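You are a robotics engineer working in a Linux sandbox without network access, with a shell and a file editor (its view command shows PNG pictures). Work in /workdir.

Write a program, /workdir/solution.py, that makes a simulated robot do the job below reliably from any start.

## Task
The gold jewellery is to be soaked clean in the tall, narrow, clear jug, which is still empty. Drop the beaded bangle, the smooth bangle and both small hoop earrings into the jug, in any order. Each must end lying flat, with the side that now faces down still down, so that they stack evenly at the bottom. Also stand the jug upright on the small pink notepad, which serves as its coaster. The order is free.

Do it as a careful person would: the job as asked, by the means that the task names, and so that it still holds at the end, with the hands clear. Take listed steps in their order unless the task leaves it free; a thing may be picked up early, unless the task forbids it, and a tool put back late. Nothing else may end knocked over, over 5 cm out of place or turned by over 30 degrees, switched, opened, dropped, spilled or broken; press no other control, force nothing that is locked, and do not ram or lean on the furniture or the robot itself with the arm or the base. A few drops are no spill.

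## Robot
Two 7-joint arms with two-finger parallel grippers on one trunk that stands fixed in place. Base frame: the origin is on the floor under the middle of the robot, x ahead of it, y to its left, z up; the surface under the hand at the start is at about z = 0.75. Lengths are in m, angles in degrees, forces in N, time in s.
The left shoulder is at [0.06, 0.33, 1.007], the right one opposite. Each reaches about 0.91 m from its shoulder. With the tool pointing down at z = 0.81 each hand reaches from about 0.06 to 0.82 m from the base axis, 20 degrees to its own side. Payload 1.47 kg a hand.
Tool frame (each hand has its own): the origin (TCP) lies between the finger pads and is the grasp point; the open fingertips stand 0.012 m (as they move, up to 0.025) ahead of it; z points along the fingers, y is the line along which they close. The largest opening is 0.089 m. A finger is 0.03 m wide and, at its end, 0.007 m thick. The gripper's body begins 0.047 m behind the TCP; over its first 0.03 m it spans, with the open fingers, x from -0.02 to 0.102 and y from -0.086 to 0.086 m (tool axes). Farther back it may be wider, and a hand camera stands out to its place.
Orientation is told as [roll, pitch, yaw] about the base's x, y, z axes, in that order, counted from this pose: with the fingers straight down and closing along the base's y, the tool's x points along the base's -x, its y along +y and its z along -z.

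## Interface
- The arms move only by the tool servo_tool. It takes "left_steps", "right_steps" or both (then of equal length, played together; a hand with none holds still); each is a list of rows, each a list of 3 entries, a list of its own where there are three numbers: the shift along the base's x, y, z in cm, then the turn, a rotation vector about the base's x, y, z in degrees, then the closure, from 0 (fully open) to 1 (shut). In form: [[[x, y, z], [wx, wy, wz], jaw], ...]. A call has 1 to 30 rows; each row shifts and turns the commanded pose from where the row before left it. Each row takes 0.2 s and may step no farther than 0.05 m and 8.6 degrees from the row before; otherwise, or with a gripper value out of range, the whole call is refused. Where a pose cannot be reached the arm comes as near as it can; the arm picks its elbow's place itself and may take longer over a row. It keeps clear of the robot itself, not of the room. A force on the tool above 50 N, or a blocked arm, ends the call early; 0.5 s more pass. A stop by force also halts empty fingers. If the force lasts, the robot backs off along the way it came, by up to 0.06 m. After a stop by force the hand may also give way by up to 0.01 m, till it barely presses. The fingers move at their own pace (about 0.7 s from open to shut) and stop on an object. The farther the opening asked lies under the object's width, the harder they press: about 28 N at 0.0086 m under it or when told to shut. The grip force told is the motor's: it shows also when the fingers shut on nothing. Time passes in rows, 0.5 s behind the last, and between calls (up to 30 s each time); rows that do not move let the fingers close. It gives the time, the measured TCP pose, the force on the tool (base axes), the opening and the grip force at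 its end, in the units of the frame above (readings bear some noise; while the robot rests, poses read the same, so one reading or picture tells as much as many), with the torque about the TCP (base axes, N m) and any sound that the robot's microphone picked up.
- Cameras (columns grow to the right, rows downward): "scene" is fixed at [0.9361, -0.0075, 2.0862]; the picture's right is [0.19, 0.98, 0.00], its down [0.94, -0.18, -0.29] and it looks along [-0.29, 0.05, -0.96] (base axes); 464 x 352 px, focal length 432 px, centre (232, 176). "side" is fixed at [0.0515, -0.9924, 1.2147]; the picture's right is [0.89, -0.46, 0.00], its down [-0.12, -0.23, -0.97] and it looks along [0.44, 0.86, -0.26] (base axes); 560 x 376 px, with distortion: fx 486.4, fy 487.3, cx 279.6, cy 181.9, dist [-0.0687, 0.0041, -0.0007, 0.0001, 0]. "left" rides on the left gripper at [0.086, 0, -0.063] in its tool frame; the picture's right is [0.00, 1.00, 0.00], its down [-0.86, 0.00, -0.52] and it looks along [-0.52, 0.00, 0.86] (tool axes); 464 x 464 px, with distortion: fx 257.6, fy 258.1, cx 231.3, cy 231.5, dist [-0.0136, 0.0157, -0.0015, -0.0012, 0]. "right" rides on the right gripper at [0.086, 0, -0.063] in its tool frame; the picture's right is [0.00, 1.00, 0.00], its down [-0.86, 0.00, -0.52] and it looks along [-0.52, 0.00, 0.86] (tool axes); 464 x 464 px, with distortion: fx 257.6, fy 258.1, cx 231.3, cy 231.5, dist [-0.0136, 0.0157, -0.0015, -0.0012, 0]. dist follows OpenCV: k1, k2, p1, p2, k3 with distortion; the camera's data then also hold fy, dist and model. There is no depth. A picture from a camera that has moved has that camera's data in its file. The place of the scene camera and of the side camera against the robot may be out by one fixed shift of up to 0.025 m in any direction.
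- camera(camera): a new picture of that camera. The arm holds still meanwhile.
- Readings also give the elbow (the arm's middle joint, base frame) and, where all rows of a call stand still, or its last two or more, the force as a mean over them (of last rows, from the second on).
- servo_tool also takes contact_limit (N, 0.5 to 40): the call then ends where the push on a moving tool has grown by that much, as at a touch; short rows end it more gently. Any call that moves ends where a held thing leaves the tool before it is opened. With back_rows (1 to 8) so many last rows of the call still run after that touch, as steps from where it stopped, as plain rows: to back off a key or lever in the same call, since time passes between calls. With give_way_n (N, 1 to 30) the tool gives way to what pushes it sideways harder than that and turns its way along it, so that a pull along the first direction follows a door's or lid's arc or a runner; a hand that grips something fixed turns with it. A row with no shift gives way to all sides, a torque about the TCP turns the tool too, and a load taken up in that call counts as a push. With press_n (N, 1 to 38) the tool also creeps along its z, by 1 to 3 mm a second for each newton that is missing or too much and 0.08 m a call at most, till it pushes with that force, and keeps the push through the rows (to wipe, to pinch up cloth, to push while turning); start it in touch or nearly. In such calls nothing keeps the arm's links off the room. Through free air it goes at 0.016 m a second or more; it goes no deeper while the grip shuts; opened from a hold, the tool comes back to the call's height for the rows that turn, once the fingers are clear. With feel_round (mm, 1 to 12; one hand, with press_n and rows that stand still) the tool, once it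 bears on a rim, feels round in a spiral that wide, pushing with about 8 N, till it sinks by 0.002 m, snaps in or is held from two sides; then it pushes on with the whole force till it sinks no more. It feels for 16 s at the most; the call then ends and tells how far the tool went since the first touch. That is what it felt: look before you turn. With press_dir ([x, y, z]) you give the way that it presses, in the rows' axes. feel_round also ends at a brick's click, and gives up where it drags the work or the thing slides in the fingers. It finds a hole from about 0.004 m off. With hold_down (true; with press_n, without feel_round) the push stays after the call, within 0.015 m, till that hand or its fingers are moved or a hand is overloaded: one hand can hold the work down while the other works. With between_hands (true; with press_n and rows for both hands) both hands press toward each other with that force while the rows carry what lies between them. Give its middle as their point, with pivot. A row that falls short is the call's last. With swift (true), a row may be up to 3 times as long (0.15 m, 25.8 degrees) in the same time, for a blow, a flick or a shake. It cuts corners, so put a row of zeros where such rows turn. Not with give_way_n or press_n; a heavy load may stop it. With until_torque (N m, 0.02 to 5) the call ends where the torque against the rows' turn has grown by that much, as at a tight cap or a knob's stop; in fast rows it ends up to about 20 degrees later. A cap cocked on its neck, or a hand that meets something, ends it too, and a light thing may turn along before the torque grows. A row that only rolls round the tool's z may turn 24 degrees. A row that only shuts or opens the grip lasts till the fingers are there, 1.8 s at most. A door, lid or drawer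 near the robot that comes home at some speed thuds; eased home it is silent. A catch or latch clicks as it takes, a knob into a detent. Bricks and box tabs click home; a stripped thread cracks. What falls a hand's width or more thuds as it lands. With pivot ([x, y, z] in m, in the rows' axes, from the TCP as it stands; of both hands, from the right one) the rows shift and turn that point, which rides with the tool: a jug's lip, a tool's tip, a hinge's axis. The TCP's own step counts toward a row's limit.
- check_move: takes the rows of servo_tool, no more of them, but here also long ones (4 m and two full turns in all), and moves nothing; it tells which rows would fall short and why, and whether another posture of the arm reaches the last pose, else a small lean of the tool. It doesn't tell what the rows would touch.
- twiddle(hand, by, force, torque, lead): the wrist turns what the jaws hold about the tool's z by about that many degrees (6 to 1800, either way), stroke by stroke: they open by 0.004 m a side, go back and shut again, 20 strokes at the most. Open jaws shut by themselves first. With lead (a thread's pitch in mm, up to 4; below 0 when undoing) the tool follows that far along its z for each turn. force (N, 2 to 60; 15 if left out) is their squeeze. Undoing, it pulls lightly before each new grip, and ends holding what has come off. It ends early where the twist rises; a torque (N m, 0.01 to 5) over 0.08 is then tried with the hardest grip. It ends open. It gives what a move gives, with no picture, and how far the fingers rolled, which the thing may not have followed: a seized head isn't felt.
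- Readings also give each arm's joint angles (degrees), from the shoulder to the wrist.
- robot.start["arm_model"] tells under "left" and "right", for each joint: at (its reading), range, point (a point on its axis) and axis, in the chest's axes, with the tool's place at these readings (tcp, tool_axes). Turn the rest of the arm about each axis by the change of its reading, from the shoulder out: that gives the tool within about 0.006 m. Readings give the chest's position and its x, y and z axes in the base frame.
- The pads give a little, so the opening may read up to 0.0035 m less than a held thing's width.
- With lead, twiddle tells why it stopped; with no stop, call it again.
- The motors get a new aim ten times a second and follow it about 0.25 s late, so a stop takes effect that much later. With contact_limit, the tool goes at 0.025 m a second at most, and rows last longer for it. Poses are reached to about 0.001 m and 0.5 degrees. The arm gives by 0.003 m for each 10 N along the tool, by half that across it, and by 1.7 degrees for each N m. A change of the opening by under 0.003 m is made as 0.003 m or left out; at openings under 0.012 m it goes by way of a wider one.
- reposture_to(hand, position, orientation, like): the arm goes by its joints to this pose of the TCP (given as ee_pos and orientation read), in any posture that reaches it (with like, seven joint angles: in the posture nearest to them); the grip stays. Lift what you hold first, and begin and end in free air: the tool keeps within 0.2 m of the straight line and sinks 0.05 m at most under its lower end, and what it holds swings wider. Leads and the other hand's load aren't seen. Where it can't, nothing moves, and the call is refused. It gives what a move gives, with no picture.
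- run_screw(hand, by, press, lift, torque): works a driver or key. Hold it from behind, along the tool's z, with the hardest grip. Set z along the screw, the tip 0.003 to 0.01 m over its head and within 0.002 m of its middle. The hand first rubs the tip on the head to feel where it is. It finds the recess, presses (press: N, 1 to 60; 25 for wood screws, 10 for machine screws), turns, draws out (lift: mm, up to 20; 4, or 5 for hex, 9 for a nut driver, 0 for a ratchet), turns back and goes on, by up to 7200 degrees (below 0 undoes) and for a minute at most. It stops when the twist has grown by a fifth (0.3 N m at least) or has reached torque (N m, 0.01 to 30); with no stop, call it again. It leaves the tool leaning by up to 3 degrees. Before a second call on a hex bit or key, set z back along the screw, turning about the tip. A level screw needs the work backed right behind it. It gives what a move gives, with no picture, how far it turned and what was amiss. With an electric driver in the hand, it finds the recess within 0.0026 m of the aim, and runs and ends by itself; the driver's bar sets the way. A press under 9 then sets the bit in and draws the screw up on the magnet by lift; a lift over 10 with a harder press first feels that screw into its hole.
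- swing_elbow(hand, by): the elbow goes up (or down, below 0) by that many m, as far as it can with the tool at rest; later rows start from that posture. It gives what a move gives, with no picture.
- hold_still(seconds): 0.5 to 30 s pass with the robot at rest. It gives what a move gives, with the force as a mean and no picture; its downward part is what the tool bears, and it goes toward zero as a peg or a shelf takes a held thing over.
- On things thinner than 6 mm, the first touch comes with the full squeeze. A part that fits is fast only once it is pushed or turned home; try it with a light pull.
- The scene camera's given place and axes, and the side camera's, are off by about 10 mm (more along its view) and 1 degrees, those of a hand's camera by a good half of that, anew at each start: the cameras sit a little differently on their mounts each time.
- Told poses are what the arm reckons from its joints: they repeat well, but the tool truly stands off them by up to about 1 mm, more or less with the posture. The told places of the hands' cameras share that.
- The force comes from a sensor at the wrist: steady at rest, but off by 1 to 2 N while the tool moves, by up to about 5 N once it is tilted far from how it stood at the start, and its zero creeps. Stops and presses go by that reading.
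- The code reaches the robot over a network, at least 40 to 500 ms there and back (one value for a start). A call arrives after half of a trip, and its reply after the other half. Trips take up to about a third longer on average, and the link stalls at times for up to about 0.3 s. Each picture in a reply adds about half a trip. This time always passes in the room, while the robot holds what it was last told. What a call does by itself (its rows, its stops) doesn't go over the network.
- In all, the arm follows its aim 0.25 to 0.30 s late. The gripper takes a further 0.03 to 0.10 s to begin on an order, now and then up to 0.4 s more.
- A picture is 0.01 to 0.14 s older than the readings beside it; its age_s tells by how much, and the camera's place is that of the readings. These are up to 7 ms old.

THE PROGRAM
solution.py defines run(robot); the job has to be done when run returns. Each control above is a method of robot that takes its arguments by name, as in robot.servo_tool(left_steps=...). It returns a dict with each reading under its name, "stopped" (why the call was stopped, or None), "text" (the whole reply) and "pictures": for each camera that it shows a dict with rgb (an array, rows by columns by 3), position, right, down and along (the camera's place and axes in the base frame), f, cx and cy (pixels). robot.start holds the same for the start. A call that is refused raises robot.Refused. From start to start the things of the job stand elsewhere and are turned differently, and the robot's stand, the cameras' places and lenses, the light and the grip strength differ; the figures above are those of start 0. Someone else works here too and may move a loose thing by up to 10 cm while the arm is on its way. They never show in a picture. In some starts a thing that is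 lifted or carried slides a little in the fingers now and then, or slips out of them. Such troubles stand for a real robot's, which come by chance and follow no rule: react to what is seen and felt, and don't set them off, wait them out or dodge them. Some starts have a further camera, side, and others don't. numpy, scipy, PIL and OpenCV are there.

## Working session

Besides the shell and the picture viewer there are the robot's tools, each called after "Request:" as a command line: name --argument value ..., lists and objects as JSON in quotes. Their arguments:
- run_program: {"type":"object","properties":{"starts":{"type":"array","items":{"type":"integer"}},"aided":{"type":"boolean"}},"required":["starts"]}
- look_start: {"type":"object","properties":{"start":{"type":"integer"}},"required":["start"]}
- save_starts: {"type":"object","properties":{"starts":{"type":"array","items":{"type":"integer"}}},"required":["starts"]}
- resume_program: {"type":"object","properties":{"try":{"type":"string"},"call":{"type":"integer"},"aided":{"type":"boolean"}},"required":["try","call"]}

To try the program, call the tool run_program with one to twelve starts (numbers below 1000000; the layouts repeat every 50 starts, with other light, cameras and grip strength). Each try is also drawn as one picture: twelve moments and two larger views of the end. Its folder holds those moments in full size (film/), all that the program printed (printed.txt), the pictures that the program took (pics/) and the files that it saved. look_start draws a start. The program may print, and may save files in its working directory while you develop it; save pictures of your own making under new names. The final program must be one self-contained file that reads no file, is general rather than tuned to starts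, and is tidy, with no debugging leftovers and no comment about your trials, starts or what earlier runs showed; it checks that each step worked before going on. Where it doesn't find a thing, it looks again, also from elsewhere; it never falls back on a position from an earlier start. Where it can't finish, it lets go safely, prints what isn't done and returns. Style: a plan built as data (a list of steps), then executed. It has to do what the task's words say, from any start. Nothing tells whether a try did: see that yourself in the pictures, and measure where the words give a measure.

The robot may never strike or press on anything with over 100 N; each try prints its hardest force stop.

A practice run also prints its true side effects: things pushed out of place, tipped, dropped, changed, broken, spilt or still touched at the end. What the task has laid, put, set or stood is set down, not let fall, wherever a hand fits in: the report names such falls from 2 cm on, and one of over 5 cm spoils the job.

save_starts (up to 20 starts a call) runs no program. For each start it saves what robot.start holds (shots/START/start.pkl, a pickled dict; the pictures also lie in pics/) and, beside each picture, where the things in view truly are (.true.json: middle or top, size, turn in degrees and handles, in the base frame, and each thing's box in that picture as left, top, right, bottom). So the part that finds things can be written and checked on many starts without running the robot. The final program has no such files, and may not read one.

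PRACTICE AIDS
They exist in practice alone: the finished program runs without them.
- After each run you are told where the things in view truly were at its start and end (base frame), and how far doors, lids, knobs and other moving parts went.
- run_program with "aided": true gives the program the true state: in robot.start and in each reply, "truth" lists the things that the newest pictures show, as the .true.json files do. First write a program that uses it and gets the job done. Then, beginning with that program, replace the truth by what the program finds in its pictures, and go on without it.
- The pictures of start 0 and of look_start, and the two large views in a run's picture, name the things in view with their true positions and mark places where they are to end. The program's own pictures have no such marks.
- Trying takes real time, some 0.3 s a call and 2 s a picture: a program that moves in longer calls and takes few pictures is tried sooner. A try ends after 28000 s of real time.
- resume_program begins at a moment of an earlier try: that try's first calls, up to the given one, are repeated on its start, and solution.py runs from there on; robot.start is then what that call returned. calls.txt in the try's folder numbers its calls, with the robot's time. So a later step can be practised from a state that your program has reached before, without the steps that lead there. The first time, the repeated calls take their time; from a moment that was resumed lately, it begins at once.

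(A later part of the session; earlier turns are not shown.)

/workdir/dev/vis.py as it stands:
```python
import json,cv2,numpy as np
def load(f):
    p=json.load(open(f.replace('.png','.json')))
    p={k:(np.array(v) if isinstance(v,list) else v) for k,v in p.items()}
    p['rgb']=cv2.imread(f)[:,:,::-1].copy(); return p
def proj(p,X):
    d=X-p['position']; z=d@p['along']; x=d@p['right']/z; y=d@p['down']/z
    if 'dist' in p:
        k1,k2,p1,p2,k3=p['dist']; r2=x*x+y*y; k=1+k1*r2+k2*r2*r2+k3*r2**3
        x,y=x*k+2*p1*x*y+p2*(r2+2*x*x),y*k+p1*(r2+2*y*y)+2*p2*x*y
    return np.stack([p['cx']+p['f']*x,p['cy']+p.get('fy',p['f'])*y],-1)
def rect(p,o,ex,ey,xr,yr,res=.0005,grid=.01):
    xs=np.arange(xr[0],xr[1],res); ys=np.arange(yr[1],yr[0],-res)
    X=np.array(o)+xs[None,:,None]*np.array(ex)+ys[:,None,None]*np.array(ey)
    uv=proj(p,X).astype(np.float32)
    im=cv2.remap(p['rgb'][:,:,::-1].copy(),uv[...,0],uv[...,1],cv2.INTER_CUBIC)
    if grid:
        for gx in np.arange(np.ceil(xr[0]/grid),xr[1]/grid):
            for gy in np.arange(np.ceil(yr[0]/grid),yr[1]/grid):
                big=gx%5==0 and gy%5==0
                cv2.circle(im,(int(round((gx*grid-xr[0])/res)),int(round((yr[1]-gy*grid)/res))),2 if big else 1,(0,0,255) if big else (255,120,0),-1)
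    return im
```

```bash
cd /workdir; cat src/b_vision.py
```

```text
# ---------------------------------------------------------------- things

@dataclass(frozen=True)
class Ring:
    """A kind of jewellery: the radius of its middle line, its outer radius and its thickness."""
    name: str
    radius: float
    outer: float
    thick: float


EARRING = Ring('hoop earring', 0.0157, 0.0180, 0.0046)
SMOOTH = Ring('smooth bangle', 0.0307, 0.0340, 0.0066)
BEADED = Ring('beaded bangle', 0.0326, 0.0385, 0.0108)

RIM_Z = TABLE + 0.21
RIM_RADIUS = 0.048
JUG_FLOOR = TABLE + 0.008
PAD_HALF = (0.061, 0.042)
PAD_Z = TABLE + 0.009


@dataclass(eq=False)
class Thing:
    """A thing as seen. It faces the way of an earring's gap, the jug's handle or the pad's length."""
    kind: object
    centre: np.ndarray
    facing: float = 0.0
    quality: float = 1.0
    sightings: list = field(default_factory=list)


# ---------------------------------------------------------------- pictures

class View:
    """A hand camera's picture, with the colour maps that things are found in."""

    def __init__(self, picture, mount):
        self.picture, self.mount = picture, mount
        self.told_axes = np.column_stack([picture[key] for key in ('right', 'down', 'along')])
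        rgb = cv2.GaussianBlur(np.asarray(picture['rgb'], np.float32), (0, 0), 0.6)
        self.light = rgb.mean(axis=2)
        plain = np.ptp(rgb, axis=2) < 0.2 * self.light
        white = rgb[plain & (self.light >= np.percentile(self.light[plain], 60))]
        self.white = float(np.median(white))
        red, green, blue = (rgb / np.median(white, axis=0)).transpose(2, 0, 1)
        self.gold = (np.minimum(red, green) - blue) / (green + blue + 0.15)
        self.lilac = (np.minimum(red, blue) - green) / (green + 0.15)
        self.tint = (red - blue) / (red + blue + 0.15)

    def pose(self, mount=None):
        mount = self.mount if mount is None else mount
        return self.picture['position'] + self.told_axes @ mount[:3], self.told_axes @ turn(mount[3:])

    def ray(self, points, mount=None):
        position, axes = self.pose(mount)
        local = (points - position) @ axes
        return local[..., :2] / np.maximum(local[..., 2:], 1e-3)

    def pixel_size(self, point):
        return float(np.linalg.norm(point - self.pose()[0]) / self.picture['f'])

    def sample(self, image, points):
        """The image's values at an array (rows, columns, 3) of places; NaN outside the picture."""
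        lens = self.picture
        x, y = np.clip(self.ray(points), -2, 2).transpose(2, 0, 1)
        k1, k2, p1, p2, k3 = lens.get('dist', np.zeros(5))
        r2 = x * x + y * y
        radial = np.where(r2 < 2.5, 1 + r2 * (k1 + r2 * (k2 + r2 * k3)), 10)
        u = lens['cx'] + lens['f'] * (x * radial + 2 * p1 * x * y + p2 * (r2 + 2 * x * x))
        v = lens['cy'] + lens.get('fy', lens['f']) * (y * radial + p1 * (r2 + 2 * y * y) + 2 * p2 * x * y)
        return cv2.remap(image.astype(np.float32), u.astype(np.float32), v.astype(np.float32),
                         cv2.INTER_LINEAR, borderValue=np.nan)

    def dark_lines(self, point):
        """How much darker than its surroundings each line as thin as the jug's rim is."""
        size = 2 * int(0.005 / self.pixel_size(point)) + 3
        around = cv2.morphologyEx(self.light, cv2.MORPH_CLOSE, np.ones((size, size), np.uint8))
        return (around - self.light) / (around + 0.25 * self.white)


def level_grid(centre, half, cell):
    """A square of level places round a centre: rows run along x, columns along y."""
    steps = np.arange(-round(half / cell), round(half / cell) + 1) * cell
    return centre + np.stack(np.meshgrid(steps, steps, [0.0], indexing='ij'), -1)[:, :, 0]


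def polar_patch(half, cell):
    """Distance and bearing of each cell of a square patch from its middle."""
    patch = level_grid(np.zeros(3), half, cell)
    return np.hypot(patch[..., 0], patch[..., 1]), np.degrees(np.arctan2(patch[..., 1], patch[..., 0]))


def contrast(image, inside, outside):
    """At every cell, the image's mean under one mask less its mean under another."""
    return cv2.filter2D(np.nan_to_num(image), -1, (inside / inside.sum() - outside / outside.sum()).astype(np.float32))


def peaks(score, least, spacing, count):
    cells = np.argwhere((score >= least) & (score == ndimage.maximum_filter(score, spacing)))
    return sorted(map(tuple, cells), key=lambda cell: -score[cell])[:count]


ANGLES = np.arange(0.0, 360.0, 5.0)
SPOKES = np.array([heading(angle) for angle in ANGLES])


def fit_outline(view, image, outline, guess, reaches, least):
    """Fit an outline, given as a function of its parameters, to a ridge in an image.

    Gives the parameters and, at each of the outline's points, the ridge's strength and width;
    the strength is zero where no ridge lies on the outline.
    """
    guess = np.array(guess, float)
    for reach in reaches:
        points = outline(guess)
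        steps = np.linspace(-reach, reach, 41)
        profile = view.sample(image, points[:, None] + steps[None, :, None] * SPOKES[:, None])
        profile = np.nan_to_num(profile - np.percentile(profile, 15, axis=1, keepdims=True))
        strength = profile.max(axis=1)
        weight = np.clip(profile / (strength[:, None] + 1e-6) - 0.3, 0, 0.3) / 0.3
        seen = (strength > least) & (weight[:, [0, -1]].max(axis=1) < 0.9)
        if seen.sum() < 12:
            return guess, np.zeros(len(ANGLES)), np.zeros(len(ANGLES))
        ridge = points + SPOKES * (weight @ steps / (weight.sum(axis=1) + 1e-6))[:, None]
        eye = view.pose()[0]

        def misses(parameters):
            model = outline(parameters)
            on_level = eye + (ridge - eye) * ((model[:, 2] - eye[2]) / (ridge[:, 2] - eye[2]))[:, None]
            return np.sum((on_level - model) * SPOKES, axis=1)

        slack = max(0.0005, 0.4 * view.pixel_size(points[0]))
        guess = least_squares(lambda p: misses(p)[seen] / slack, guess, loss='cauchy', x_scale='jac').x
    on_outline = seen & (np.abs(misses(guess)) < 3 * slack)
    return guess, strength * on_outline, weight.sum(axis=1) * (steps[1] - steps[0])


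def gap_of(view, points):
    """The bearing of the stretch of a ring that shows the least gold."""
    gold = np.nan_to_num(view.sample(view.gold, points[None])[0], nan=1.0)
    smooth = ndimage.uniform_filter1d(np.minimum(gold, np.percentile(gold, 35)), 13, mode='wrap')
    return bearing(np.maximum(smooth.min() + 0.3 * np.ptp(smooth) - smooth, 0) @ SPOKES)


def fit_ring(view, kind, centre):
    """The ring of about this size that lies near a place, or None."""
    reach = kind.outer - kind.radius + 0.002 + 1.5 * view.pixel_size(centre)
    (x, y, radius), strength, width = fit_outline(
        view, view.gold, lambda p: at_height(p, centre[2]) + p[2] * SPOKES,
        [*centre[:2], kind.radius], [reach + 0.002, reach, reach], 0.025)
    share = np.mean(strength > 0)
    if share < (0.55 if kind is EARRING else 0.7) or abs(radius / kind.radius - 1) > 0.16:
        return None
    centre = np.array([x, y, centre[2]])
    if kind is EARRING:
        return Thing(kind, centre, gap_of(view, centre + radius * SPOKES), share)
    outer = radius + np.median(width[strength > 0]) / 2
    return Thing(BEADED if outer > (SMOOTH.outer + BEADED.outer) / 2 else SMOOTH, centre, 0.0, share)


def find_rings(view, around, half, floor=TABLE):
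    """The pieces of jewellery that lie within a square."""
    found, cell = [], 0.002
    for kind in (BEADED, EARRING):
        grid = level_grid(at_height(around, floor + kind.thick / 2), half + kind.outer + 0.01, cell)
        distance = np.abs(polar_patch(kind.outer + 0.01, cell)[0] - kind.radius + 0.0005)
        score = contrast(np.clip(view.sample(view.gold, grid), -0.03, 0.12),
                         distance < 0.003, (distance > 0.006) & (distance < 0.011))
        for place in peaks(score, 0.012, 9, 8):
            ring = fit_ring(view, kind, grid[place])
            if ring and ring.kind is not kind:
                ring = fit_ring(view, ring.kind, at_height(ring.centre, floor + ring.kind.thick / 2))
            if ring and all(apart(ring.centre, other.centre) > 0.008 for other in found):
                hole = ring.centre + 0.4 * ring.kind.radius * SPOKES[None]
                if np.median(view.sample(view.light, hole)) > 0.4 * view.white:
                    found.append(ring)
    return found


def post_side(view, earring):
    """Which end of an earring's gap bears the post: above zero for the counter-clockwise one."""
    out, across = heading(earring.facing), heading(earring.facing + 90)
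    places = (earring.centre + np.linspace(-0.005, 0.005, 11)[:, None, None] * across
              + np.linspace(0.007, 0.020, 27)[None, :, None] * out)
    profile = view.sample(view.gold - 0.3 * view.light / view.white, places)
    wire = (profile[:, 6:-6] - np.maximum(profile[:, :-12], profile[:, 12:])).max(axis=1)
    return float(np.nan_to_num(wire[7:].mean() - wire[:4].mean()))


def fit_held(view, kind, centre, hinge):
    """The centre of a ring in the fingers and its tilt about the closing line, or None."""
    def outline(p):
        return at_height(p, centre[2]) + kind.radius * SPOKES @ turn(p[2] * hinge).T

    reach = kind.outer - kind.radius + 0.004
    (x, y, tilt), strength, _ = fit_outline(view, view.gold, outline, [*centre[:2], 0], [reach + 0.003, reach, reach], 0.05)
    if np.mean(strength > 0) < 0.4:
        return None
    return np.array([x, y, centre[2]]), float(tilt)


def gold_area(view, jug):
    """How much of the jug's floor shows gold, in square metres."""
    cell = 0.001
    gold = view.sample(view.gold, level_grid(at_height(jug.centre, JUG_FLOOR + 0.005), 0.056, cell))
    gold = np.nan_to_num(gold[polar_patch(0.056, cell)[0] < 0.056])
    return float(np.sum(gold > np.percentile(gold, 25) + 0.06)) * cell ** 2


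def rim_outline(centre, handle, size=1.0):
    """The rim is round but for the spout, which lies opposite the handle."""
    radius = RIM_RADIUS + 0.0125 * np.exp(-(wrap(ANGLES - handle - 180) / 19.5) ** 2)
    return centre + size * radius[:, None] * SPOKES


def find_jug(view, around, half, least=0.6, z=RIM_Z):
    """The jug whose rim is centred within a square, or None. It has no facing if its spout is hidden."""
    cell = 0.002
    grid = level_grid(at_height(around, z), half + 0.06, cell)
    lines = view.dark_lines(at_height(around, z))
    off = np.abs(polar_patch(0.06, cell)[0] - RIM_RADIUS)
    score = contrast(np.minimum(view.sample(lines, grid), 0.3), off < 0.0025, (off > 0.005) & (off < 0.009))
    found = []
    for place in peaks(score, 0.03, 9, 3):
        (x, y, size), strength, _ = fit_outline(
            view, lines, lambda p: at_height(p, z) + p[2] * RIM_RADIUS * SPOKES,
            [*grid[place][:2], 1], [0.007, 0.005], 0.12)
        if np.mean(strength > 0) < 0.5 * least or abs(size - 1) > 0.14:
            continue
        outlines = np.array([rim_outline(np.array([x, y, z]), handle, size) for handle in ANGLES])
        handle = ANGLES[np.nansum(np.minimum(view.sample(lines, outlines), 0.3), axis=1).argmax()]
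        (x, y, size, handle), strength, _ = fit_outline(
            view, lines, lambda p: rim_outline(at_height(p, z), p[3], p[2]), [x, y, size, handle], [0.005, 0.005], 0.12)
        spout_seen = np.mean(strength[np.abs(wrap(ANGLES - handle - 180)) < 22] > 0) > 0.6
        found.append(Thing('jug', np.array([x, y, z]), wrap(handle) if spout_seen else None, np.mean(strength > 0)))
    return max((jug for jug in found if jug.quality > least), key=lambda jug: jug.quality, default=None)


def find_pad(view, around, half):
    """The pink notepad, if it lies within a square and is in full view; else None."""
    lines = view.dark_lines(at_height(around, PAD_Z))

    def bands(cell, facing):
        distance, angles = polar_patch(0.09, cell)
        angles = np.radians(angles - facing)
        along, across = distance * np.cos(angles), distance * np.sin(angles)
        out = np.maximum(np.abs(along) - PAD_HALF[0], np.abs(across) - PAD_HALF[1])
        sides = np.where(np.abs(along) - PAD_HALF[0] >= out, along > 0, 2 + (across > 0))
        return out, sides

    def search(centre, reach, cell, facings, count):
        grid = level_grid(at_height(centre, PAD_Z), reach + 0.09, cell)
        lilac, dark = np.clip(view.sample(view.lilac, grid), 0, 0.12), np.minimum(view.sample(lines, grid), 0.12)
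        outs = [bands(cell, facing)[0] for facing in facings]
        scores = np.array([contrast(lilac, (out < 0) & (out > -0.012), (out > 0) & (out < 0.012))
                           + 0.3 * contrast(dark, np.abs(out - 0.002) < 0.004, out < -0.004) for out in outs])
        return [(grid[place], facings[scores[:, place[0], place[1]].argmax()])
                for place in peaks(scores.max(axis=0), 0.012, 15, count)]

    found = []
    for rough, rough_facing in search(around, half, 0.005, np.arange(0, 180, 12), 3):
        for centre, facing in search(rough, 0.008, 0.002, rough_facing + np.arange(-8, 9, 2), 1):
            grid = level_grid(centre, 0.09, 0.002)
            lilac, dark, light = (view.sample(image, grid) for image in (view.lilac, lines, view.light))
            out, sides = bands(0.002, facing)
            cover, edge, beyond = out < -0.006, np.abs(out + 0.008) < 0.004, np.abs(out - 0.01) < 0.004
            steps = [np.median(lilac[edge & side]) - np.median(lilac[beyond & side])
                     + 0.3 * np.percentile(dark[(np.abs(out) < 0.006) & side], 80)
                     for side in (sides == number for number in range(4))]
            colour = np.percentile(lilac[cover], 70) - np.median(lilac[beyond])
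            even = np.percentile(light[cover], 12) / np.percentile(light[cover], 88)
            if np.min(steps) > 0.015 and colour > 0.015 and even > 0.7 and np.median(light[beyond]) > 0.45 * view.white:
                found.append(Thing('pad', centre, float(facing), min(steps) + colour))
    return max(found, key=lambda pad: pad.quality, default=None)


class FreeSpace:
    """Room that is known to be empty, because bare table was seen through it."""

    CELL = 0.004
    GRID = level_grid(np.array([0.60, 0.05, TABLE]), 0.52, CELL)

    def __init__(self):
        self.sights = []

    def add(self, view):
        slopes = sum(np.hypot(*np.gradient(view.sample(cv2.GaussianBlur(image, (0, 0), 1), self.GRID))) ** 2
                     for image in (np.log(view.light + 0.1 * view.white), 2 * view.gold, 2 * view.tint, 2 * view.lilac))
        smooth = (slopes < 0.03 ** 2) & (view.sample(view.light, self.GRID) > 0.42 * view.white)
        regions = ndimage.label(ndimage.binary_opening(smooth & (view.sample(view.gold, self.GRID) < 0.05)))[0]
        self.sights.append((view.pose()[0], (np.bincount(regions.ravel())[regions] > 1500) & (regions > 0)))

    def intrusion(self, harmless):
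        """A function that tells how deep points lie in unknown room. Discs (centre, radius) count as bare."""
        discs = np.zeros(self.GRID.shape[:2], bool)
        for centre, radius in harmless:
            discs |= np.linalg.norm(self.GRID[..., :2] - centre[:2], axis=2) < radius
        depths = [(eye, self.CELL * ndimage.distance_transform_edt(~(bare | discs))) for eye, bare in self.sights]

        def depth_of(points):
            least = np.full(points.shape[:-1], 0.06)
            for eye, depth in depths:
                share = np.maximum((eye[2] - points[..., 2]) / (eye[2] - TABLE), 0.05)
                on_table = eye[:2] + (points[..., :2] - eye[:2]) / share[..., None]
                cells = np.moveaxis((on_table - self.GRID[0, 0, :2]) / self.CELL, -1, 0)
                least = np.minimum(least, share * ndimage.map_coordinates(depth, cells, order=1, cval=9.0))
            return least

        return depth_of


class Cameras:
    """The two hand cameras. Things seen from several places tell how the cameras really sit."""

    MOUNT_PLAY = np.array([0.004, 0.004, 0.007, 0.6, 0.6, 0.6])

    def __init__(self, robot):
        self.robot = robot
        self.mounts = {'left': np.zeros(6), 'right': np.zeros(6)}
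        self.landmarks = []

    def look(self, arm):
        reply = self.robot.camera(camera=arm.name)
        arm.note(reply)
        return View(reply['pictures'][arm.name], self.mounts[arm.name])

    def record(self, thing, view, seen):
        """Add a sighting of a thing that has not moved."""
        if thing not in self.landmarks:
            self.landmarks.append(thing)
        thing.sightings.append((view, view.ray(seen.centre)))

    def calibrate(self):
        """Solve for both mounts and for the places of all things that were seen more than once."""
        things = [thing for thing in self.landmarks if len(thing.sightings) > 1]

        def misses(unknown):
            mounts = {id(mount): unknown[6 * k:6 * k + 6] * self.MOUNT_PLAY for k, mount in enumerate(self.mounts.values())}
            rows = []
            for thing, place in zip(things, unknown[12:].reshape(-1, 2)):
                point = at_height(place / 1000, thing.centre[2])
                for view, ray in thing.sightings:
                    noise = 0.0015 + 0.0004 / np.linalg.norm(point - view.picture['position'])
                    miss = (view.ray(point, mounts[id(view.mount)]) - ray) / noise
                    rows.append(miss / (1 + miss @ miss / 9) ** 0.25)
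            return np.concatenate([unknown[:12], *rows])

        guess = [mount / self.MOUNT_PLAY for mount in self.mounts.values()] + [1000 * thing.centre[:2] for thing in things]
        solved = least_squares(misses, np.concatenate(guess), ftol=1e-4).x
        for k, mount in enumerate(self.mounts.values()):
            mount[:] = solved[6 * k:6 * k + 6] * self.MOUNT_PLAY
        for thing, place in zip(things, solved[12:].reshape(-1, 2)):
            thing.centre = at_height(place / 1000, thing.centre[2])
```

```bash
cd /workdir; cat src/c_task.py
```

```text
# ---------------------------------------------------------------- planning

@dataclass
class Pick:
    """A way to take a piece: the hand, its axes and its opening."""
    cost: float
    arm: Arm
    axes: np.ndarray
    opening: float

    def tcp(self, piece, opening):
        """Where the TCP stands when the fingertips, at this opening, are on the table round the piece."""
        slope = self.axes[2, 0]
        lowest = np.array([-0.015 * np.sign(slope), 0, tip_ahead(opening)])
        if abs(slope) < 0.01:
            return at_height(piece.centre, TABLE + lowest[2])
        # A leaning finger reaches the piece only with its low corner.
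        uphill = np.sign(slope) * heading(bearing(self.axes[:, 0]))
        short = min(0.012, piece.kind.thick / 4 * (1 / abs(slope) - abs(slope)))
        return at_height(piece.centre - short * uphill, TABLE) - self.axes @ lowest


def hand_points(opening):
    """Points on the outside of the fingertips and of the rest of the hand, in the tool's frame."""
    half = opening / 2
    tips = [(x, side * (half + y), tip_ahead(opening) - 0.002)
            for x in (-0.015, 0, 0.015) for y in (0, 0.008) for side in (-1, 1)]
    links = [(x, side * (half + y), z) for x in (-0.025, 0.025) for y, z in ((0.025, -0.015), (0.048, -0.05)) for side in (-1, 1)]
    camera = [(x, y, -0.047) for x in (0.07, 0.11) for y in (-0.03, 0.03)]
    barrel = [(*0.06 * spoke[:2], z) for spoke in SPOKES[::9] for z in (-0.085, -0.17)]
    return np.array(tips), np.array(links + camera + barrel)


def jug_clearance(points, jug):
    """The least gap between points and the jug with its spout and handle."""
    points = points[points[:, 2] < RIM_Z + 0.015, :2]
    if jug.facing is None:
        return np.linalg.norm(points - jug.centre[:2], axis=1).min() - 0.115
    handle = jug.centre + 0.085 * heading(jug.facing)
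    return min(np.linalg.norm(points - jug.centre[:2], axis=1).min() - 0.064,
               np.linalg.norm(points - handle[:2], axis=1).min() - 0.03)


def jug_path(start, facing, end, spin, grip, axes):
    """Hand poses that take the jug from a place to another and turn it about its own axis."""
    poses = []
    for share in np.linspace(0, 1, 2 + int(abs(spin) / 20) + int(apart(start, end) / 0.15)):
        rotation = turn((facing + share * spin) * UP)
        poses.append((at_height(start + share * (end - start), TABLE) + rotation @ grip, rotation @ axes))
    return poses


def playable(arm, poses):
    """Whether the arm can follow poses without its wrist going straight or its roll past the stop."""
    last = None
    for position, axes in poses:
        joints = arm.posture(position, axes)
        if joints is None or (abs(joints[5]) < 14 and abs(joints[4]) < 35) or abs(joints[6]) > 155:
            return False
        if last is not None and np.abs(joints - last).max() > 70:
            return False
        last = joints
    return True


def plan_pinch(arm, jug, spot, facing):
    """Poses that carry the jug by a pinch of its rim, clear of the handle and the spout; or None."""
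    spin = wrap(facing - jug.facing)
    for lean, where, turned in itertools.product((0, 15, -15), (90, -90, 70, -70, 110, -110, 50, -50), (90, -90)):
        for way in (spin, spin - 360 * np.sign(spin)) if abs(spin) > 100 else (spin,):
            grip = 0.047 * heading(where) + (RIM_Z - TABLE + 0.02) * UP
            poses = jug_path(jug.centre, jug.facing, spot, way, grip, tool_axes(where + turned, lean))
            above = [(position + 0.045 * UP, axes) for position, axes in (poses[0], poses[-1])]
            if playable(arm, above[:1] + poses + above[1:]):
                return poses
    return None


def plan_carry(arm, centre, facing, pad):
    """Poses that carry the jug by its handle to above the pad, or None."""
    for lean, askew in itertools.product((40, 32), (0, 25, 50, 75)):
        spin = wrap(arm.bearing_of(pad.centre) + 180 + askew - facing)
        if abs(spin) > 100:
            continue
        poses = jug_path(centre, facing, pad.centre, spin, np.array([0.076, 0, 0.168]), tool_axes(180, lean))
        above = (poses[0][0] + 0.065 * UP + 0.012 * heading(facing), poses[0][1])
        if playable(arm, [above] + poses) and arm.reaches(poses[0][1], poses[0][0] - 0.025 * UP):
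            return poses
    return None


# ---------------------------------------------------------------- the job

PARKS = {'left': (np.array([0.47, 0.30, 1.25]), 0), 'right': (np.array([0.35, -0.48, 1.15]), -20)}

# Hand, place of its camera, side and lean of the tool.
LOOKOUTS = [('left', (0.52, 0.04, 1.40), -15, 31), ('left', (0.50, 0.02, 1.20), -105, 12),
            ('left', (0.52, 0.30, 1.20), 80, 12), ('right', (0.66, -0.10, 1.30), 10, 35),
            ('left', (0.36, 0.14, 1.25), -165, 15), ('left', (0.62, 0.08, 1.20), -15, 42),
            ('right', (0.42, -0.22, 1.32), -70, 25), ('right', (0.70, -0.25, 1.25), -10, 35)]


class Job:
    """What is known about the table, and the actions and checks that the plan is made of."""

    def __init__(self, robot):
        readings = dict(robot.start)
        self.left, self.right = Arm(robot, readings, 'left'), Arm(robot, readings, 'right')
        self.cameras = Cameras(robot)
        self.wanted = [EARRING, EARRING, SMOOTH, BEADED]
        self.pieces, self.jug, self.pad, self.free = [], None, None, FreeSpace()
        self.gold, self.first_earring, self.blocked = 0.0, None, []

    # Moving between jobs.

    def park(self, arm):
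        position, side = PARKS[arm.name]
        if np.linalg.norm(arm.position - position) > 0.02:
            arm.rise()
            arm.swing(position, tool_axes(side))

    def take_turn(self, arm):
        """Give the room over the table to one arm."""
        arm.rise()
        self.park(self.right if arm is self.left else self.left)

    def look_down(self, arm, target, height, aside=np.zeros(3)):
        """Take a picture of a place from as nearly above it as the arm reaches."""
        self.take_turn(arm)
        side = arm.bearing_of(target)
        for back in np.arange(0, 0.3, 0.04):
            axes = tool_axes(side, 31 + 0.7 * np.degrees(np.arctan2(back, height - target[2])))
            position = at_height(target + aside - back * heading(side), height) - axes @ CAMERA_AT
            if arm.reaches(axes, position):
                arm.swing(position, axes)
                return self.cameras.look(arm)
        raise StepFailed(f'the {arm.name} arm cannot look at {np.round(target, 2)}')

    # Finding things.

    def follow_up(self, known, seen, view, play):
        """Merge a sighting into a known thing, unless it lies too far from it to be the same."""
        if known is None or apart(known.centre, seen.centre) > play:
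            known = seen
        if seen.facing is not None and (known.facing is None or seen.quality >= known.quality - 0.1):
            known.facing = seen.facing
        if seen.quality > 0.6:
            self.cameras.record(known, view, seen)
        return known

    def take_in(self, view):
        """Note all that a wide picture shows."""
        eye = view.pose()[0]
        self.free.add(view)
        for ring in find_rings(view, [0.60, 0.05], 0.42):
            if apart(eye, ring.centre) < 1.3 * (eye[2] - TABLE):
                known = min((piece for piece in self.pieces if (piece.kind is EARRING) == (ring.kind is EARRING)),
                            key=lambda piece: apart(piece.centre, ring.centre), default=None)
                if self.follow_up(known, ring, view, 0.025) is ring:
                    self.pieces.append(ring)
        jug = find_jug(view, [0.58, -0.03], 0.38, 0.7)
        if jug:
            self.jug = self.follow_up(self.jug, jug, view, 0.02)
        pad = find_pad(view, [0.72, -0.03], 0.32)
        if pad and (self.pad is None or pad.quality > self.pad.quality):
            self.pad = pad

    def on_table(self, kind):
        """The pieces outside the jug that may be of a kind, the surest first."""
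        pieces = [piece for piece in self.pieces if (piece.kind is EARRING) == (kind is EARRING)
                  and not (self.jug and apart(piece.centre, self.jug.centre) < 0.06)]
        count = sum((other is EARRING) == (kind is EARRING) for other in self.wanted)
        return sorted(pieces, key=lambda piece: -len(piece.sightings) - piece.quality)[:count]

    def all_found(self):
        return bool(self.jug and self.pad) and len(self.on_table(EARRING) + self.on_table(SMOOTH)) == len(self.wanted)

    def survey(self):
        """Look over the table afresh, from one place after another, till everything is found."""
        self.pieces, self.jug, self.pad, self.free = [], None, None, FreeSpace()
        for count, (name, eye, side, lean) in enumerate(LOOKOUTS, 1):
            arm, axes = getattr(self, name), tool_axes(side, lean)
            self.take_turn(arm)
            arm.swing(np.array(eye) - axes @ CAMERA_AT, axes)
            self.take_in(self.cameras.look(arm))
            if count >= 3:
                self.cameras.calibrate()
                if self.all_found():
                    break

    def inspect_jug(self, arm, z=RIM_Z):
        """Measure the jug from above, trying other viewpoints if need be; gives the picture."""
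        if self.jug is None:
            raise StepFailed('the jug was not found')
        for aside in ((-0.01, 0, 0), (-0.07, 0, 0), (0, -0.06, 0), (0, 0.06, 0)):
            view = self.look_down(arm, self.jug.centre, RIM_Z + 0.19, np.array(aside))
            seen = find_jug(view, self.jug.centre, 0.12, z=z)
            if seen is None:
                continue
            moved = apart(seen.centre, self.jug.centre) > 0.03
            self.jug = self.follow_up(self.jug, seen, view, 0.01) if z == RIM_Z else seen
            self.cameras.calibrate()
            if seen.facing is not None and not moved:
                return view
        raise StepFailed('the jug was not seen clearly from above')

    def flat_things(self):
        """Discs round the pieces and the pad, which lie low on the table."""
        discs = [(piece.centre, piece.kind.outer + 0.014) for piece in self.pieces]
        return discs + ([(self.pad.centre, 0.085)] if self.pad else [])

    # Bringing the jug within reach of both hands.

    def jug_is_handy(self):
        jug = self.jug
        if not (jug and self.pad) or jug.facing is None:
            return False
        pieces = self.on_table(EARRING) + self.on_table(SMOOTH)
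        if pieces and not 0.35 < apart(jug.centre, self.left.shoulder) < 0.672:
            return False
        if any(apart(piece.centre, jug.centre) < 0.2 and not self.plan_pick(piece) for piece in pieces):
            return False
        return plan_carry(self.right, jug.centre, jug.facing, self.pad) is not None

    def spots_for_jug(self):
        """Bare places within the left hand's reach, the best first."""
        jug, pieces = self.jug, self.on_table(EARRING) + self.on_table(SMOOTH)
        depth_of = self.free.intrusion(self.flat_things() + [(jug.centre, 0.13)])
        spots = []
        for spot in level_grid(np.array([0.52, -0.05, TABLE]), 0.16, 0.02).reshape(-1, 3):
            if not 0.42 < apart(spot, self.left.shoulder) < 0.65 or apart(spot, self.pad.centre) < 0.15:
                continue
            gaps = np.array([apart(spot, piece.centre) - piece.kind.outer for piece in pieces] + [1])
            way = np.linspace(jug.centre, spot, 8)
            crossing = sum(max(0, 0.06 + radius - min(apart(place, centre) for place in way))
                           for centre, radius in self.flat_things())
            if gaps.min() > 0.085 and depth_of(spot + 0.085 * SPOKES[::6]).max() < 0.012:
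                spots.append((np.maximum(0.2 - gaps, 0).sum() + crossing + 0.1 * apart(spot, jug.centre)
                              + 0.5 * max(0, 0.55 - apart(spot, self.right.shoulder)), spot))
        return [spot for _, spot in sorted(spots, key=lambda entry: entry[0])]

    def stage_jug(self):
        """Unless it stands well, set the jug where it can be filled and then taken by its handle."""
        if self.jug_is_handy():
            return
        if self.pad is None:
            raise StepFailed('the notepad was not found')
        self.inspect_jug(self.right)
        if self.jug_is_handy():
            return
        for spot, askew in itertools.product(self.spots_for_jug()[:24:3], (20, 50, 0, 80)):
            facing = self.right.bearing_of(spot) + 180 + askew
            if all(plan_carry(self.right, spot + off * heading(facing), facing, self.pad) for off in (-0.015, 0.015)):
                for arm in (self.right, self.left):
                    poses = plan_pinch(arm, self.jug, spot, facing)
                    if poses:
                        self.move_by_rim(arm, poses)
                        self.jug = Thing('jug', at_height(spot, RIM_Z), wrap(facing))
                        self.jug.centre = self.jug.centre + 0.011 * heading(bearing(poses[-1][0] - spot))
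                        self.inspect_jug(arm)
                        return
        raise StepFailed('there is no way to move the jug to a free place')

    def move_by_rim(self, arm, poses):
        start, axes = poses[0]
        self.take_turn(arm)
        arm.swing(start + 0.045 * UP, axes)
        arm.jaws(0.045)
        if arm.feel_to(start - 0.03 * UP, 4, 0.005):
            raise StepFailed('the fingers met something at the rim')
        unloaded = arm.load()
        try:
            if not 0.003 < arm.jaws(0) < 0.013:
                raise StepFailed('the rim was missed')
            arm.go(start, pace=0.01)
            if arm.load() - unloaded < 5:
                raise StepFailed('the jug did not come up')
            arm.follow(poses[1:], pace=0.025)
        finally:
            arm.feel_to(at_height(arm.position, start[2] - 0.036), 6, 0.003)
            arm.jaws(0.04)
            arm.rise(start[2] + 0.045)

    # Dropping the jewellery.

    def plan_pick(self, piece):
        """The way to take a piece that keeps the hand best clear of everything else, or None."""
        opening = min(OPEN, 2 * piece.kind.outer + 0.012)
        tips, body = hand_points(opening)
        depth_of = self.free.intrusion(self.flat_things() + [(self.jug.centre, 0.075)])
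        others = [other for other in self.pieces if other is not piece and apart(other.centre, piece.centre) > 0.015]
        for arm in (self.left, self.right):
            picks = []
            for side, lean in itertools.product(range(0, 360, 15), (0, 10, -10, 20, -20, 28, 36)):
                pick = Pick(0.0, arm, tool_axes(side, lean), opening)
                tcp = pick.tcp(piece, opening)
                low, high = tcp + tips @ pick.axes.T, tcp + body @ pick.axes.T
                gap = jug_clearance(np.vstack([low, high]), self.jug)
                if gap < 0.008:
                    continue
                near = [np.linalg.norm(low[:, :2] - other.centre[:2], axis=1).min() - other.kind.outer for other in others]
                pick.cost = (0.008 * abs(lean) + 0.00005 * abs(wrap(side - arm.bearing_of(piece.centre)))
                             + 2 * max(0, 0.04 - gap) + 10 * sum(max(0, 0.008 - clear) for clear in near)
                             + 2 * depth_of(low).sum() + 0.3 * depth_of(high).sum()
                             + sum(0.1 for place, axes in self.blocked if apart(place, piece.centre) < 0.01
                                   and np.linalg.norm(turn_between(axes, pick.axes)) < 35))
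                picks.append(pick)
            for pick in sorted(picks, key=lambda pick: pick.cost):
                tcp = pick.tcp(piece, opening)
                if arm.reaches(pick.axes, tcp - 0.003 * UP, at_height(tcp, 1.03)):
                    return pick
        return None

    def sight_piece(self, arm, piece):
        """Look at a piece again and make sure that it, and the jug if in view, have not moved."""
        view = self.cameras.look(arm)
        seen = fit_ring(view, piece.kind, piece.centre)
        if seen is None or apart(seen.centre, piece.centre) > 0.009:
            raise StepFailed(f'the {piece.kind.name} is no longer where it was')
        self.follow_up(piece, seen, view, 0.009)
        piece.facing = seen.facing
        self.cameras.calibrate()
        return view, seen

    def grip_lightly(self, arm, piece):
        """Feel the piece's width with a full squeeze, then hold it with a few newtons only.

        A hard squeeze flicks a piece as it is let go, and it would turn over as it falls.
        """
        width = arm.jaws(0)
        if not -0.008 < width - 2 * piece.kind.outer < 0.005:
            raise StepFailed(f'the fingers missed the {piece.kind.name}')
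        under = 0.0008
        for _ in range(6):
            arm.jaws(width + 0.005)
            arm.jaws(width - under)
            force = arm.read('finger_force')
            if 1.5 <= force <= 9:
                break
            under += 0.0002 if force < 1.5 else -0.00015

    def pick_up(self, piece, pick):
        """Take a piece and lift it a little; gives its centre in the tool's frame."""
        arm = pick.arm
        self.take_turn(arm)
        arm.swing(at_height(pick.tcp(piece, pick.opening), 1.03), pick.axes)
        arm.jaws(pick.opening)
        view, _ = self.sight_piece(arm, piece)
        jug = find_jug(view, piece.centre, 0.2)
        if jug and apart(jug.centre, self.jug.centre) > 0.02:
            raise StepFailed('the jug has moved')
        arm.go(pick.tcp(piece, pick.opening) + 0.11 * UP, pick.axes)
        touched = arm.feel_to(pick.tcp(piece, pick.opening) + 0.024 * UP, 4, 0.005)
        if not touched:
            view, seen = self.sight_piece(arm, piece)
            piece.centre = (piece.centre + seen.centre) / 2
            ground = pick.tcp(piece, pick.opening)
            arm.go(ground + 0.018 * UP, pick.axes)
            arm.feel_to(ground - 0.006 * UP, 3, 0.002)
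            touched = arm.position[2] > ground[2] + 0.003
        if touched:
            self.blocked.append((piece.centre, pick.axes))
            raise StepFailed(f'the hand met something above the {piece.kind.name}')
        # The fingertips come forward as they close; they are to end just on the table.
        growth = tip_ahead(2 * piece.kind.outer - 0.002) - tip_ahead(pick.opening)
        arm.go(arm.position - pick.axes[:, 2] * (growth - 0.0007), pick.axes)
        self.grip_lightly(arm, piece)
        grip = (piece.centre - arm.position) @ pick.axes * [1, 0, 1]
        arm.go(arm.position + 0.016 * UP, pick.axes, pace=0.008)
        return grip

    def see_held(self, arm, piece, grip):
        """Look at the piece in the fingers; gives the picture, its centre and its tilt."""
        view = self.cameras.look(arm)
        axes = arm.orientation
        held = fit_held(view, piece.kind, arm.position + axes @ grip, axes[:, 1])
        if held is None or apart(held[0], arm.position + axes @ grip) > 0.007:
            raise StepFailed(f'the {piece.kind.name} slipped')
        return view, *held

    def plan_release(self, arm, piece, axes, grip):
        """The hand's axes over the jug and the piece's offset from the jug's axis.

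        The earrings go to opposite sides, gap outward, so that the bangles lie evenly on them.
        """
        opposite = None
        if piece.kind is EARRING and self.first_earring is not None:
            opposite = self.first_earring + self.jug.facing + 180
        best = 0 if opposite is None else wrap(opposite - piece.facing)
        for spin in sorted(best + np.arange(-180, 180, 10), key=lambda spin: abs(spin - best)):
            offset = 0.022 * heading(piece.facing + spin if opposite is None else opposite) * (piece.kind is EARRING)
            turned = turn(spin * UP) @ axes
            tcp = self.jug.centre + offset - turned @ grip
            if playable(arm, [(tcp + 0.04 * UP, turned), (tcp, turned)]):
                return turned, offset
        raise StepFailed('the jug is out of reach')

    def let_fall(self, arm, piece, grip, axes, offset):
        """Hold the piece level in the mouth of the jug and open the fingers."""
        height = RIM_Z + 0.002 + piece.kind.thick / 2
        arm.swing(at_height(self.jug.centre + offset, height + 0.035) - axes @ grip, axes)
        for look in range(4):
            view, centre, tilt = self.see_held(arm, piece, grip)
            jug = find_jug(view, self.jug.centre, 0.03, 0.3)
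            if jug is None or abs(tilt) > 12:
                raise StepFailed('the jug has moved' if jug is None else f'the {piece.kind.name} hangs askew')
            shift = at_height(jug.centre + offset, height) - centre
            if look and np.linalg.norm(shift) < (0.0015 if look == 1 else 0.003):
                arm.jaws(OPEN)
                if piece.kind is EARRING and self.first_earring is None:
                    self.first_earring = bearing(offset) - self.jug.facing
                return
            target = arm.position + shift
            arm.follow([(at_height(target, max(target[2], arm.position[2] - 0.02)), axes), (target, axes), (target, axes)], 0.015)
        raise StepFailed(f'the {piece.kind.name} could not be centred')

    def put_back(self, arm, position, axes):
        """Set whatever the fingers may still hold down where it was taken."""
        if apart(arm.position, position) > 0.01:
            arm.rise(1.03)
            arm.swing(at_height(position, 1.03), axes)
        arm.go(position, axes)
        arm.feel_to(position - 0.022 * UP, 3, 0.002)
        arm.jaws(min(OPEN, arm.opening + 0.012))

    def drop(self, kind):
        """Take a piece of this kind from the table and drop it flat into the jug."""
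        self.stage_jug()
        pieces = self.on_table(kind)
        if not pieces:
            raise StepFailed(f'no {kind.name} was found on the table')
        piece = max(pieces, key=lambda piece: (piece.kind is kind, apart(piece.centre, self.left.shoulder)))
        pick = self.plan_pick(piece)
        if pick is None:
            raise StepFailed(f'the {kind.name} cannot be reached')
        arm = pick.arm
        grip = self.pick_up(piece, pick)
        origin = arm.position
        try:
            if abs(self.see_held(arm, piece, grip)[2]) > 8:
                raise StepFailed(f'the {kind.name} hangs askew')
            axes, offset = self.plan_release(arm, piece, pick.axes, grip)
            arm.go(at_height(origin, 1.02), pick.axes, pace=0.045)
            self.let_fall(arm, piece, grip, axes, offset)
        except StepFailed:
            self.put_back(arm, origin, pick.axes)
            raise
        self.pieces.remove(piece)

    def dropped(self, kind):
        """Whether the gold on the jug's floor has grown by a piece of this kind."""
        view = self.inspect_jug(self.left)
        gold = gold_area(view, self.jug)
        if gold < self.gold + 0.25 * 2 * np.pi * kind.radius * kind.thick:
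            return False
        self.gold = gold
        self.wanted.remove(kind)
        if len(self.wanted) == 3:
            for ring in find_rings(view, self.jug.centre, 0.03, JUG_FLOOR):
                if apart(ring.centre, self.jug.centre) < 0.045:
                    self.first_earring = bearing(ring.centre - self.jug.centre) - self.jug.facing
        return True

    # Standing the jug on the notepad.

    def grip_handle(self, arm, grip, axes):
        """Reach so far past the handle that it lies behind the pads and the tips prop the jug's wall.

        Gives the load that the empty hand read.
        """
        outward = heading(self.jug.facing)
        arm.swing(grip + 0.09 * UP + 0.012 * outward, axes)
        arm.jaws(0.055)
        if arm.feel_to(grip + 0.012 * UP + 0.012 * outward, 4, 0.005):
            raise StepFailed('the hand met something above the handle')
        unloaded = arm.load()
        for deeper in (0, 0.004, 0.008):
            arm.feel_to(grip - deeper * outward, 4, 0.003)
            width = arm.jaws(0)
            if 0.007 < width < 0.019:
                return unloaded
            arm.jaws(0.055)
        raise StepFailed('the handle was missed')

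    def stand_jug(self):
        """Carry the jug low over the table by its handle and set it down on the middle of the pad."""
        arm = self.right
        if self.jug is None or self.pad is None:
            raise StepFailed('the jug or the notepad was not found')
        self.stage_jug()
        pad = find_pad(self.look_down(arm, self.pad.centre, 1.16), self.pad.centre, 0.12)
        self.pad = pad or self.pad
        self.inspect_jug(arm)
        poses = plan_carry(arm, self.jug.centre, self.jug.facing, self.pad)
        if poses is None:
            raise StepFailed('the handle cannot be reached')
        (start, axes), (end, end_axes) = poses[0], poses[-1]
        unloaded = self.grip_handle(arm, start - 0.025 * UP, axes)
        try:
            arm.go(start, axes, pace=0.008)
            if arm.load() - unloaded < 5:
                raise StepFailed('the jug did not come up')
            arm.follow(poses[1:], pace=0.02)
            pad = find_pad(self.cameras.look(arm), self.pad.centre, 0.11)
            if pad and apart(pad.centre, self.pad.centre) > 0.012:
                arm.go(end + pad.centre - self.pad.centre, end_axes, pace=0.015)
                self.pad = pad
            self.jug = Thing('jug', at_height(self.pad.centre, RIM_Z), bearing(-end_axes[:, 0]))
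        finally:
            arm.feel_to(at_height(arm.position, start[2] - 0.031), 6, 0.002)
            arm.jaws(0.06)
            arm.go(arm.position + 0.012 * UP - 0.012 * heading(bearing(arm.orientation[:, 0])), pace=0.01)
            arm.rise(start[2] + 0.075)

    def stands_on_pad(self):
        view = self.inspect_jug(self.right, RIM_Z + PAD_Z - TABLE)
        pad = find_pad(view, self.pad.centre, 0.05) or self.pad
        return apart(self.jug.centre, pad.centre) < 0.018

    def clear_hands(self):
        for arm in (self.right, self.left):
            arm.rise()
            self.park(arm)

    def hands_are_clear(self):
        return all(arm.position[2] > CLEAR_Z for arm in (self.left, self.right))


# ---------------------------------------------------------------- the plan

@dataclass
class Step:
    name: str
    action: object
    check: object
    arguments: tuple = ()


PLAN = [
    Step('find the jug, the notepad and the jewellery', Job.survey, Job.all_found),
    Step('bring the jug within reach', Job.stage_jug, Job.jug_is_handy),
    Step('drop the first hoop earring into the jug', Job.drop, Job.dropped, (EARRING,)),
    Step('drop the second hoop earring into the jug', Job.drop, Job.dropped, (EARRING,)),
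    Step('drop the smooth bangle into the jug', Job.drop, Job.dropped, (SMOOTH,)),
    Step('drop the beaded bangle into the jug', Job.drop, Job.dropped, (BEADED,)),
    Step('stand the jug on the notepad', Job.stand_jug, Job.stands_on_pad),
    Step('take the hands away', Job.clear_hands, Job.hands_are_clear),
]
ATTEMPTS = 5


def carry_out(job, step):
    """Try a step till its check passes, looking over the table anew before each new attempt."""
    for attempt in range(ATTEMPTS):
        try:
            if attempt:
                job.survey()
            step.action(job, *step.arguments)
        except StepFailed as failure:
            print(f'{step.name}: {failure}')
        try:
            if step.check(job, *step.arguments):
                return True
        except StepFailed as failure:
            print(f'{step.name}: {failure}')
    return False


def run(robot):
    job = Job(robot)
    for step in PLAN:
        if not carry_out(job, step):
            print(f'Not done: {step.name}.')
```

```bash
cd /workdir; cat dev/trace.py; cat dev/lk.py; cat dev/p1.py; ls runs | tail -60; ls shots | head -60
```

```text
# ---- development trace (not part of the final program)
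import pickle, time as _time
_LOG=[]; _T={}; _S={'elbow':0,'t':0}
def _truth(rd):
    t=rd.get('truth')
    if t is None: return
    t=t['things'] if isinstance(t,dict) else t
    for n in {u['name'] for u in t}: _T[n]=[u for u in t if u['name']==n]
_N={EARRING:'hoop earring',SMOOTH:'plain bangle',BEADED:'beaded bangle'}
def _near(p):
    c=[u for n in _N.values() for u in _T.get(n,[])]
    return min(c,key=lambda u:np.linalg.norm(np.array(u['centre'])-p)) if c else None
def _jug():
    if 'water jug' not in _T: return None
    j=_T['water jug'][0]; return np.array([*j['centre'][:2],RIM_Z])-.024*heading(j['yaw']),j['yaw'],j['tilt']
def _mm(v): return ','.join(f'{x*1000:.0f}' for x in v)
def _w(*a): _LOG.append(' '.join(map(str,a))); open('trace.txt','w').write('\n'.join(_LOG)+'\n')
def _wrap(cls,name,after=None,before=None):
    f=getattr(cls,name)
    def g(self,*a,**k):
        if before: before(self,*a,**k)
        r=f(self,*a,**k)
        if after: after(self,r,*a,**k)
        return r
    setattr(cls,name,g)
    for st in PLAN:
        if st.action is f: st.action=g
        if st.check is f: st.check=g
def _note(arm,r,reply):
    _truth(reply)
    if 'time' not in reply: return
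    _S['t']=reply['time']; _S['elbow']=max(_S['elbow'],reply['left_elbow'][1] if reply['time']>12 else 0)
    if r and 'changed by' not in r and not('left the tool' in r and arm.position[2]<.79 and arm.opening>arm.width-.0005): _w('   stop',reply['time'],arm.name,r[:70],arm.position)
    if 'sound' in reply.get('text','') or 'heard' in reply.get('text',''): _S['snd']=reply['text'][-200:]
_wrap(Arm,'note',_note)
_PICS=[]
def _look(c,v,arm):
    _PICS.append(dict(time=_S['t'],arm=arm.name,pos=arm.position,axes=arm.orientation,w=arm.width,mount=v.mount.copy(),truth=dict(_T),eye=np.array(v.picture['position']))); pickle.dump(_PICS,open('looks.pkl','wb'))
_wrap(Cameras,'look',_look)
def _survey(j,r):
    _w('survey t',_S['t'],'views',len(j.free.sights),[f"{p.kind.name[0]}{len(p.sightings)}({_mm((p.centre-_near(p.centre)['centre'])[:2]) if _near(p.centre) else p.centre.round(2)})" for p in j.pieces],'jug',j.jug and j.jug.centre[:2].round(3),j.jug and j.jug.facing and round(j.jug.facing),'pad',j.pad and j.pad.centre[:2].round(3))
_wrap(Job,'survey',_survey)
_wrap(Job,'move_by_rim',lambda j,r,arm,poses:_w('rim',arm.name,'t',_S['t'],poses[0][0].round(2),poses[-1][0].round(2),len(poses)))
def _insp(j,v,arm,z=RIM_Z):
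    t=_jug()
    if t: _w('  jug',arm.name,'err',_mm((j.jug.centre-t[0])[:2]),round(wrap(j.jug.facing-t[1])),f'q{j.jug.quality:.2f} gold {gold_area(v,j.jug)*1e6:.0f}')
_wrap(Job,'inspect_jug',_insp)
def _pick(j,piece,pick):
    _w('pick',piece.kind.name,piece.centre[:2].round(3),pick.arm.name,f'side {bearing(pick.axes[:,0]):.0f} lean {np.degrees(np.arcsin(pick.axes[2,0])):.0f} cost {pick.cost:.3f} t',_S['t'])
_wrap(Job,'pick_up',before=_pick)
def _sight(j,r,arm,piece):
    v,s=r; t=_near(piece.centre)
    _w('  sight',*(('ba',_mm((piece.centre-t['centre'])[:2]),'seen',_mm((s.centre-t['centre'])[:2]),round(wrap(s.facing-t['yaw'])) if piece.kind is EARRING else '','tilt',t['tilt']) if t else ()),s.kind.name[:2],f'q{s.quality:.2f}',f'post {post_side(v,s):.3f}' if piece.kind is EARRING else '')
_wrap(Job,'sight_piece',_sight)
def _gl0(j,arm,piece): _S['g']=[]
def _jaws(arm,w,o):
    if 'g' in _S and o<w+.001: _S['g'].append(f"{w*1000:.1f}/{float(arm.read('finger_force')):.1f}")
_wrap(Arm,'jaws',_jaws)
_wrap(Job,'grip_lightly',lambda j,r,arm,p:_w('  grip',*_S.pop('g'),'z',arm.position[2],'Fz',arm.read('contact_force')[2]),_gl0)
def _held(j,r,arm,piece,grip):
    t=_near(r[1]); jg=_jug()
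    _w('  held t',_S['t'],f'tilt {r[2]:.1f} off',_mm((r[1]-arm.position-arm.orientation@grip)@arm.orientation),*(('err',_mm(r[1]-t['centre']),'true tilt',t['tilt'],'from jug',_mm((np.array(t['centre'])-jg[0])) if jg else '') if t else ()))
_wrap(Job,'see_held',_held)
def _inside():
    jg=_jug()
    if not jg: return ''
    return ' '.join(f"{n[0]}({_mm((np.array(t['centre'])-jg[0])[:2])},{(t['centre'][2]-.758)*1000:.0f})t{t['tilt']}" for n in _N.values() for t in _T.get(n,[]) if apart(t['centre'],jg[0])<.06)
_wrap(Job,'dropped',lambda j,r,k:_w('dropped',r,'t',_S['t'],_inside()))
_wrap(Job,'grip_handle',lambda j,r,arm,g,a:_w('handle w',arm.width,'off',_mm(arm.position-g),arm.read('joint angles').round()))
def _stands(j,r):
    jg=_jug(); _w('stands',r,'t',_S['t'],*(('jug-pad',_mm((jg[0]-_T['spiral notepad'][0]['centre'])[:2]),'tilt',jg[2]) if jg and 'spiral notepad' in _T else ()),_inside())
_wrap(Job,'stands_on_pad',_stands)
_run=run; _print=print
def print(*a): _w('!!',_S.get('t'),*a); _print(*a)
def run(robot):
    _truth(robot.start); _run(robot); _w('elbow',_S['elbow'],'cpu',round(_time.process_time()))
    if 'truth' in robot.start: _print([l for l in _LOG if l.startswith('stands')][-1:])
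import sys,pickle,glob,numpy as np
np.set_printoptions(precision=3,suppress=True,linewidth=200)
def looks(run):
    L=pickle.load(open(f'runs/{run}/looks.pkl','rb')); fs=[f for f in sorted(glob.glob(f'runs/{run}/pics/*.png')) if '/000_' not in f]
    for l,f in zip(L,fs): l['file']=f
    return L
if __name__=='__main__':
    for l in looks(sys.argv[1]):
        if float(sys.argv[2])<=l['time']<=float(sys.argv[3]):
            print(l['time'],l.get('file','')[-13:],l['pos'],l['w'],*[f"{n[:5]}{np.array(t['centre'])} y{t['yaw']} t{t['tilt']}" for n in sys.argv[4:] for t in l['truth'].get(n,[])])
import sys,glob,time,pickle; sys.path[:0]=['/workdir','/workdir/dev']
from vis import load
from truth import things,start
exec(open('src/a_base.py').read()+open('src/b_vision.py').read()+open('src/c_task.py').read())
for s in [0,1,3,7,11,17,18,22,25,31,34,4]:
    class R: start=start(s)
    j=Job(R); fs=[f for f in sorted(glob.glob(f'runs/027_start{s}/pics/*.png')) if '000_' not in f][:6]
    if s==0:
        for n,e,sd,l in LOOKOUTS: A=tool_axes(sd,l); print(n,e,getattr(j,n).posture(np.array(e)-A@CAMERA_AT,A) is not None,end='; ')
        print()
    for f in fs: j.take_in(View(load(f),j.cameras.mounts['left' if 'left' in f else 'right']))
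    j.cameras.calibrate(); t=time.time()
    if not j.pad: j.pad=Thing('pad',np.array([t for t in things(s) if t['name']=='spiral notepad'][0]['centre']))
    h=j.jug_is_handy(); line=f'{s} found {j.all_found()} handy {h} {j.jug.centre[:2].round(2)} {j.jug.facing:.0f} {time.time()-t:.1f}s'; t=time.time()
    if not h:
        j.inspect_jug=lambda *a:None; j.move_by_rim=lambda arm,p:print('  rim',arm.name,len(p),np.degrees(np.arcsin(p[0][1][2,0])).round(),end=' ')
        try: j.stage_jug(); line+=f' -> {j.jug.centre[:2].round(2)} {j.jug.facing:.0f} {time.time()-t:.1f}s {j.jug_is_handy()}'
        except StepFailed as e: line+=str(e)
    print(line); t=time.time(); line='    '
    for p in j.on_table(EARRING)+j.on_table(SMOOTH):
        k=j.plan_pick(p); line+=f'{p.kind.name[0]}{p.centre[:2].round(2)} '+(f'{k.arm.name[0]} {bearing(k.axes[:,0]):.0f}/{np.degrees(np.arcsin(k.axes[2,0])):.0f} c{k.cost:.2f}; ' if k else 'None ')
    print(line,f'{time.time()-t:.1f}s')
025_start227
025_start277
025_start327
025_start377
025_start427
025_start477
025_start527
025_start577
025_start627
025_start677
026_start27
026_start427
026_start527
026_start577
027_start0
027_start1
027_start11
027_start17
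027_start18
027_start22
027_start25
027_start3
027_start31
027_start34
027_start4
027_start7
028_start17
028_start22
028_start25
028_start3
029_start0
029_start17
029_start25
029_start3
030_start0
031_start1
031_start11
031_start12
031_start17
031_start18
031_start22
031_start25
031_start3
031_start31
031_start34
031_start4
031_start7
032_start17
033_start100
033_start103
033_start118
033_start50
033_start53
033_start68
034_start103
034_start68
035_start0
035_start100
035_start103
035_start53
0
1
10
11
12
13
14
15
16
17
18
19
2
20
21
22
23
24
25
26
27
28
29
3
30
31
32
33
34
35
36
37
38
39
4
5
6
7
8
9
```

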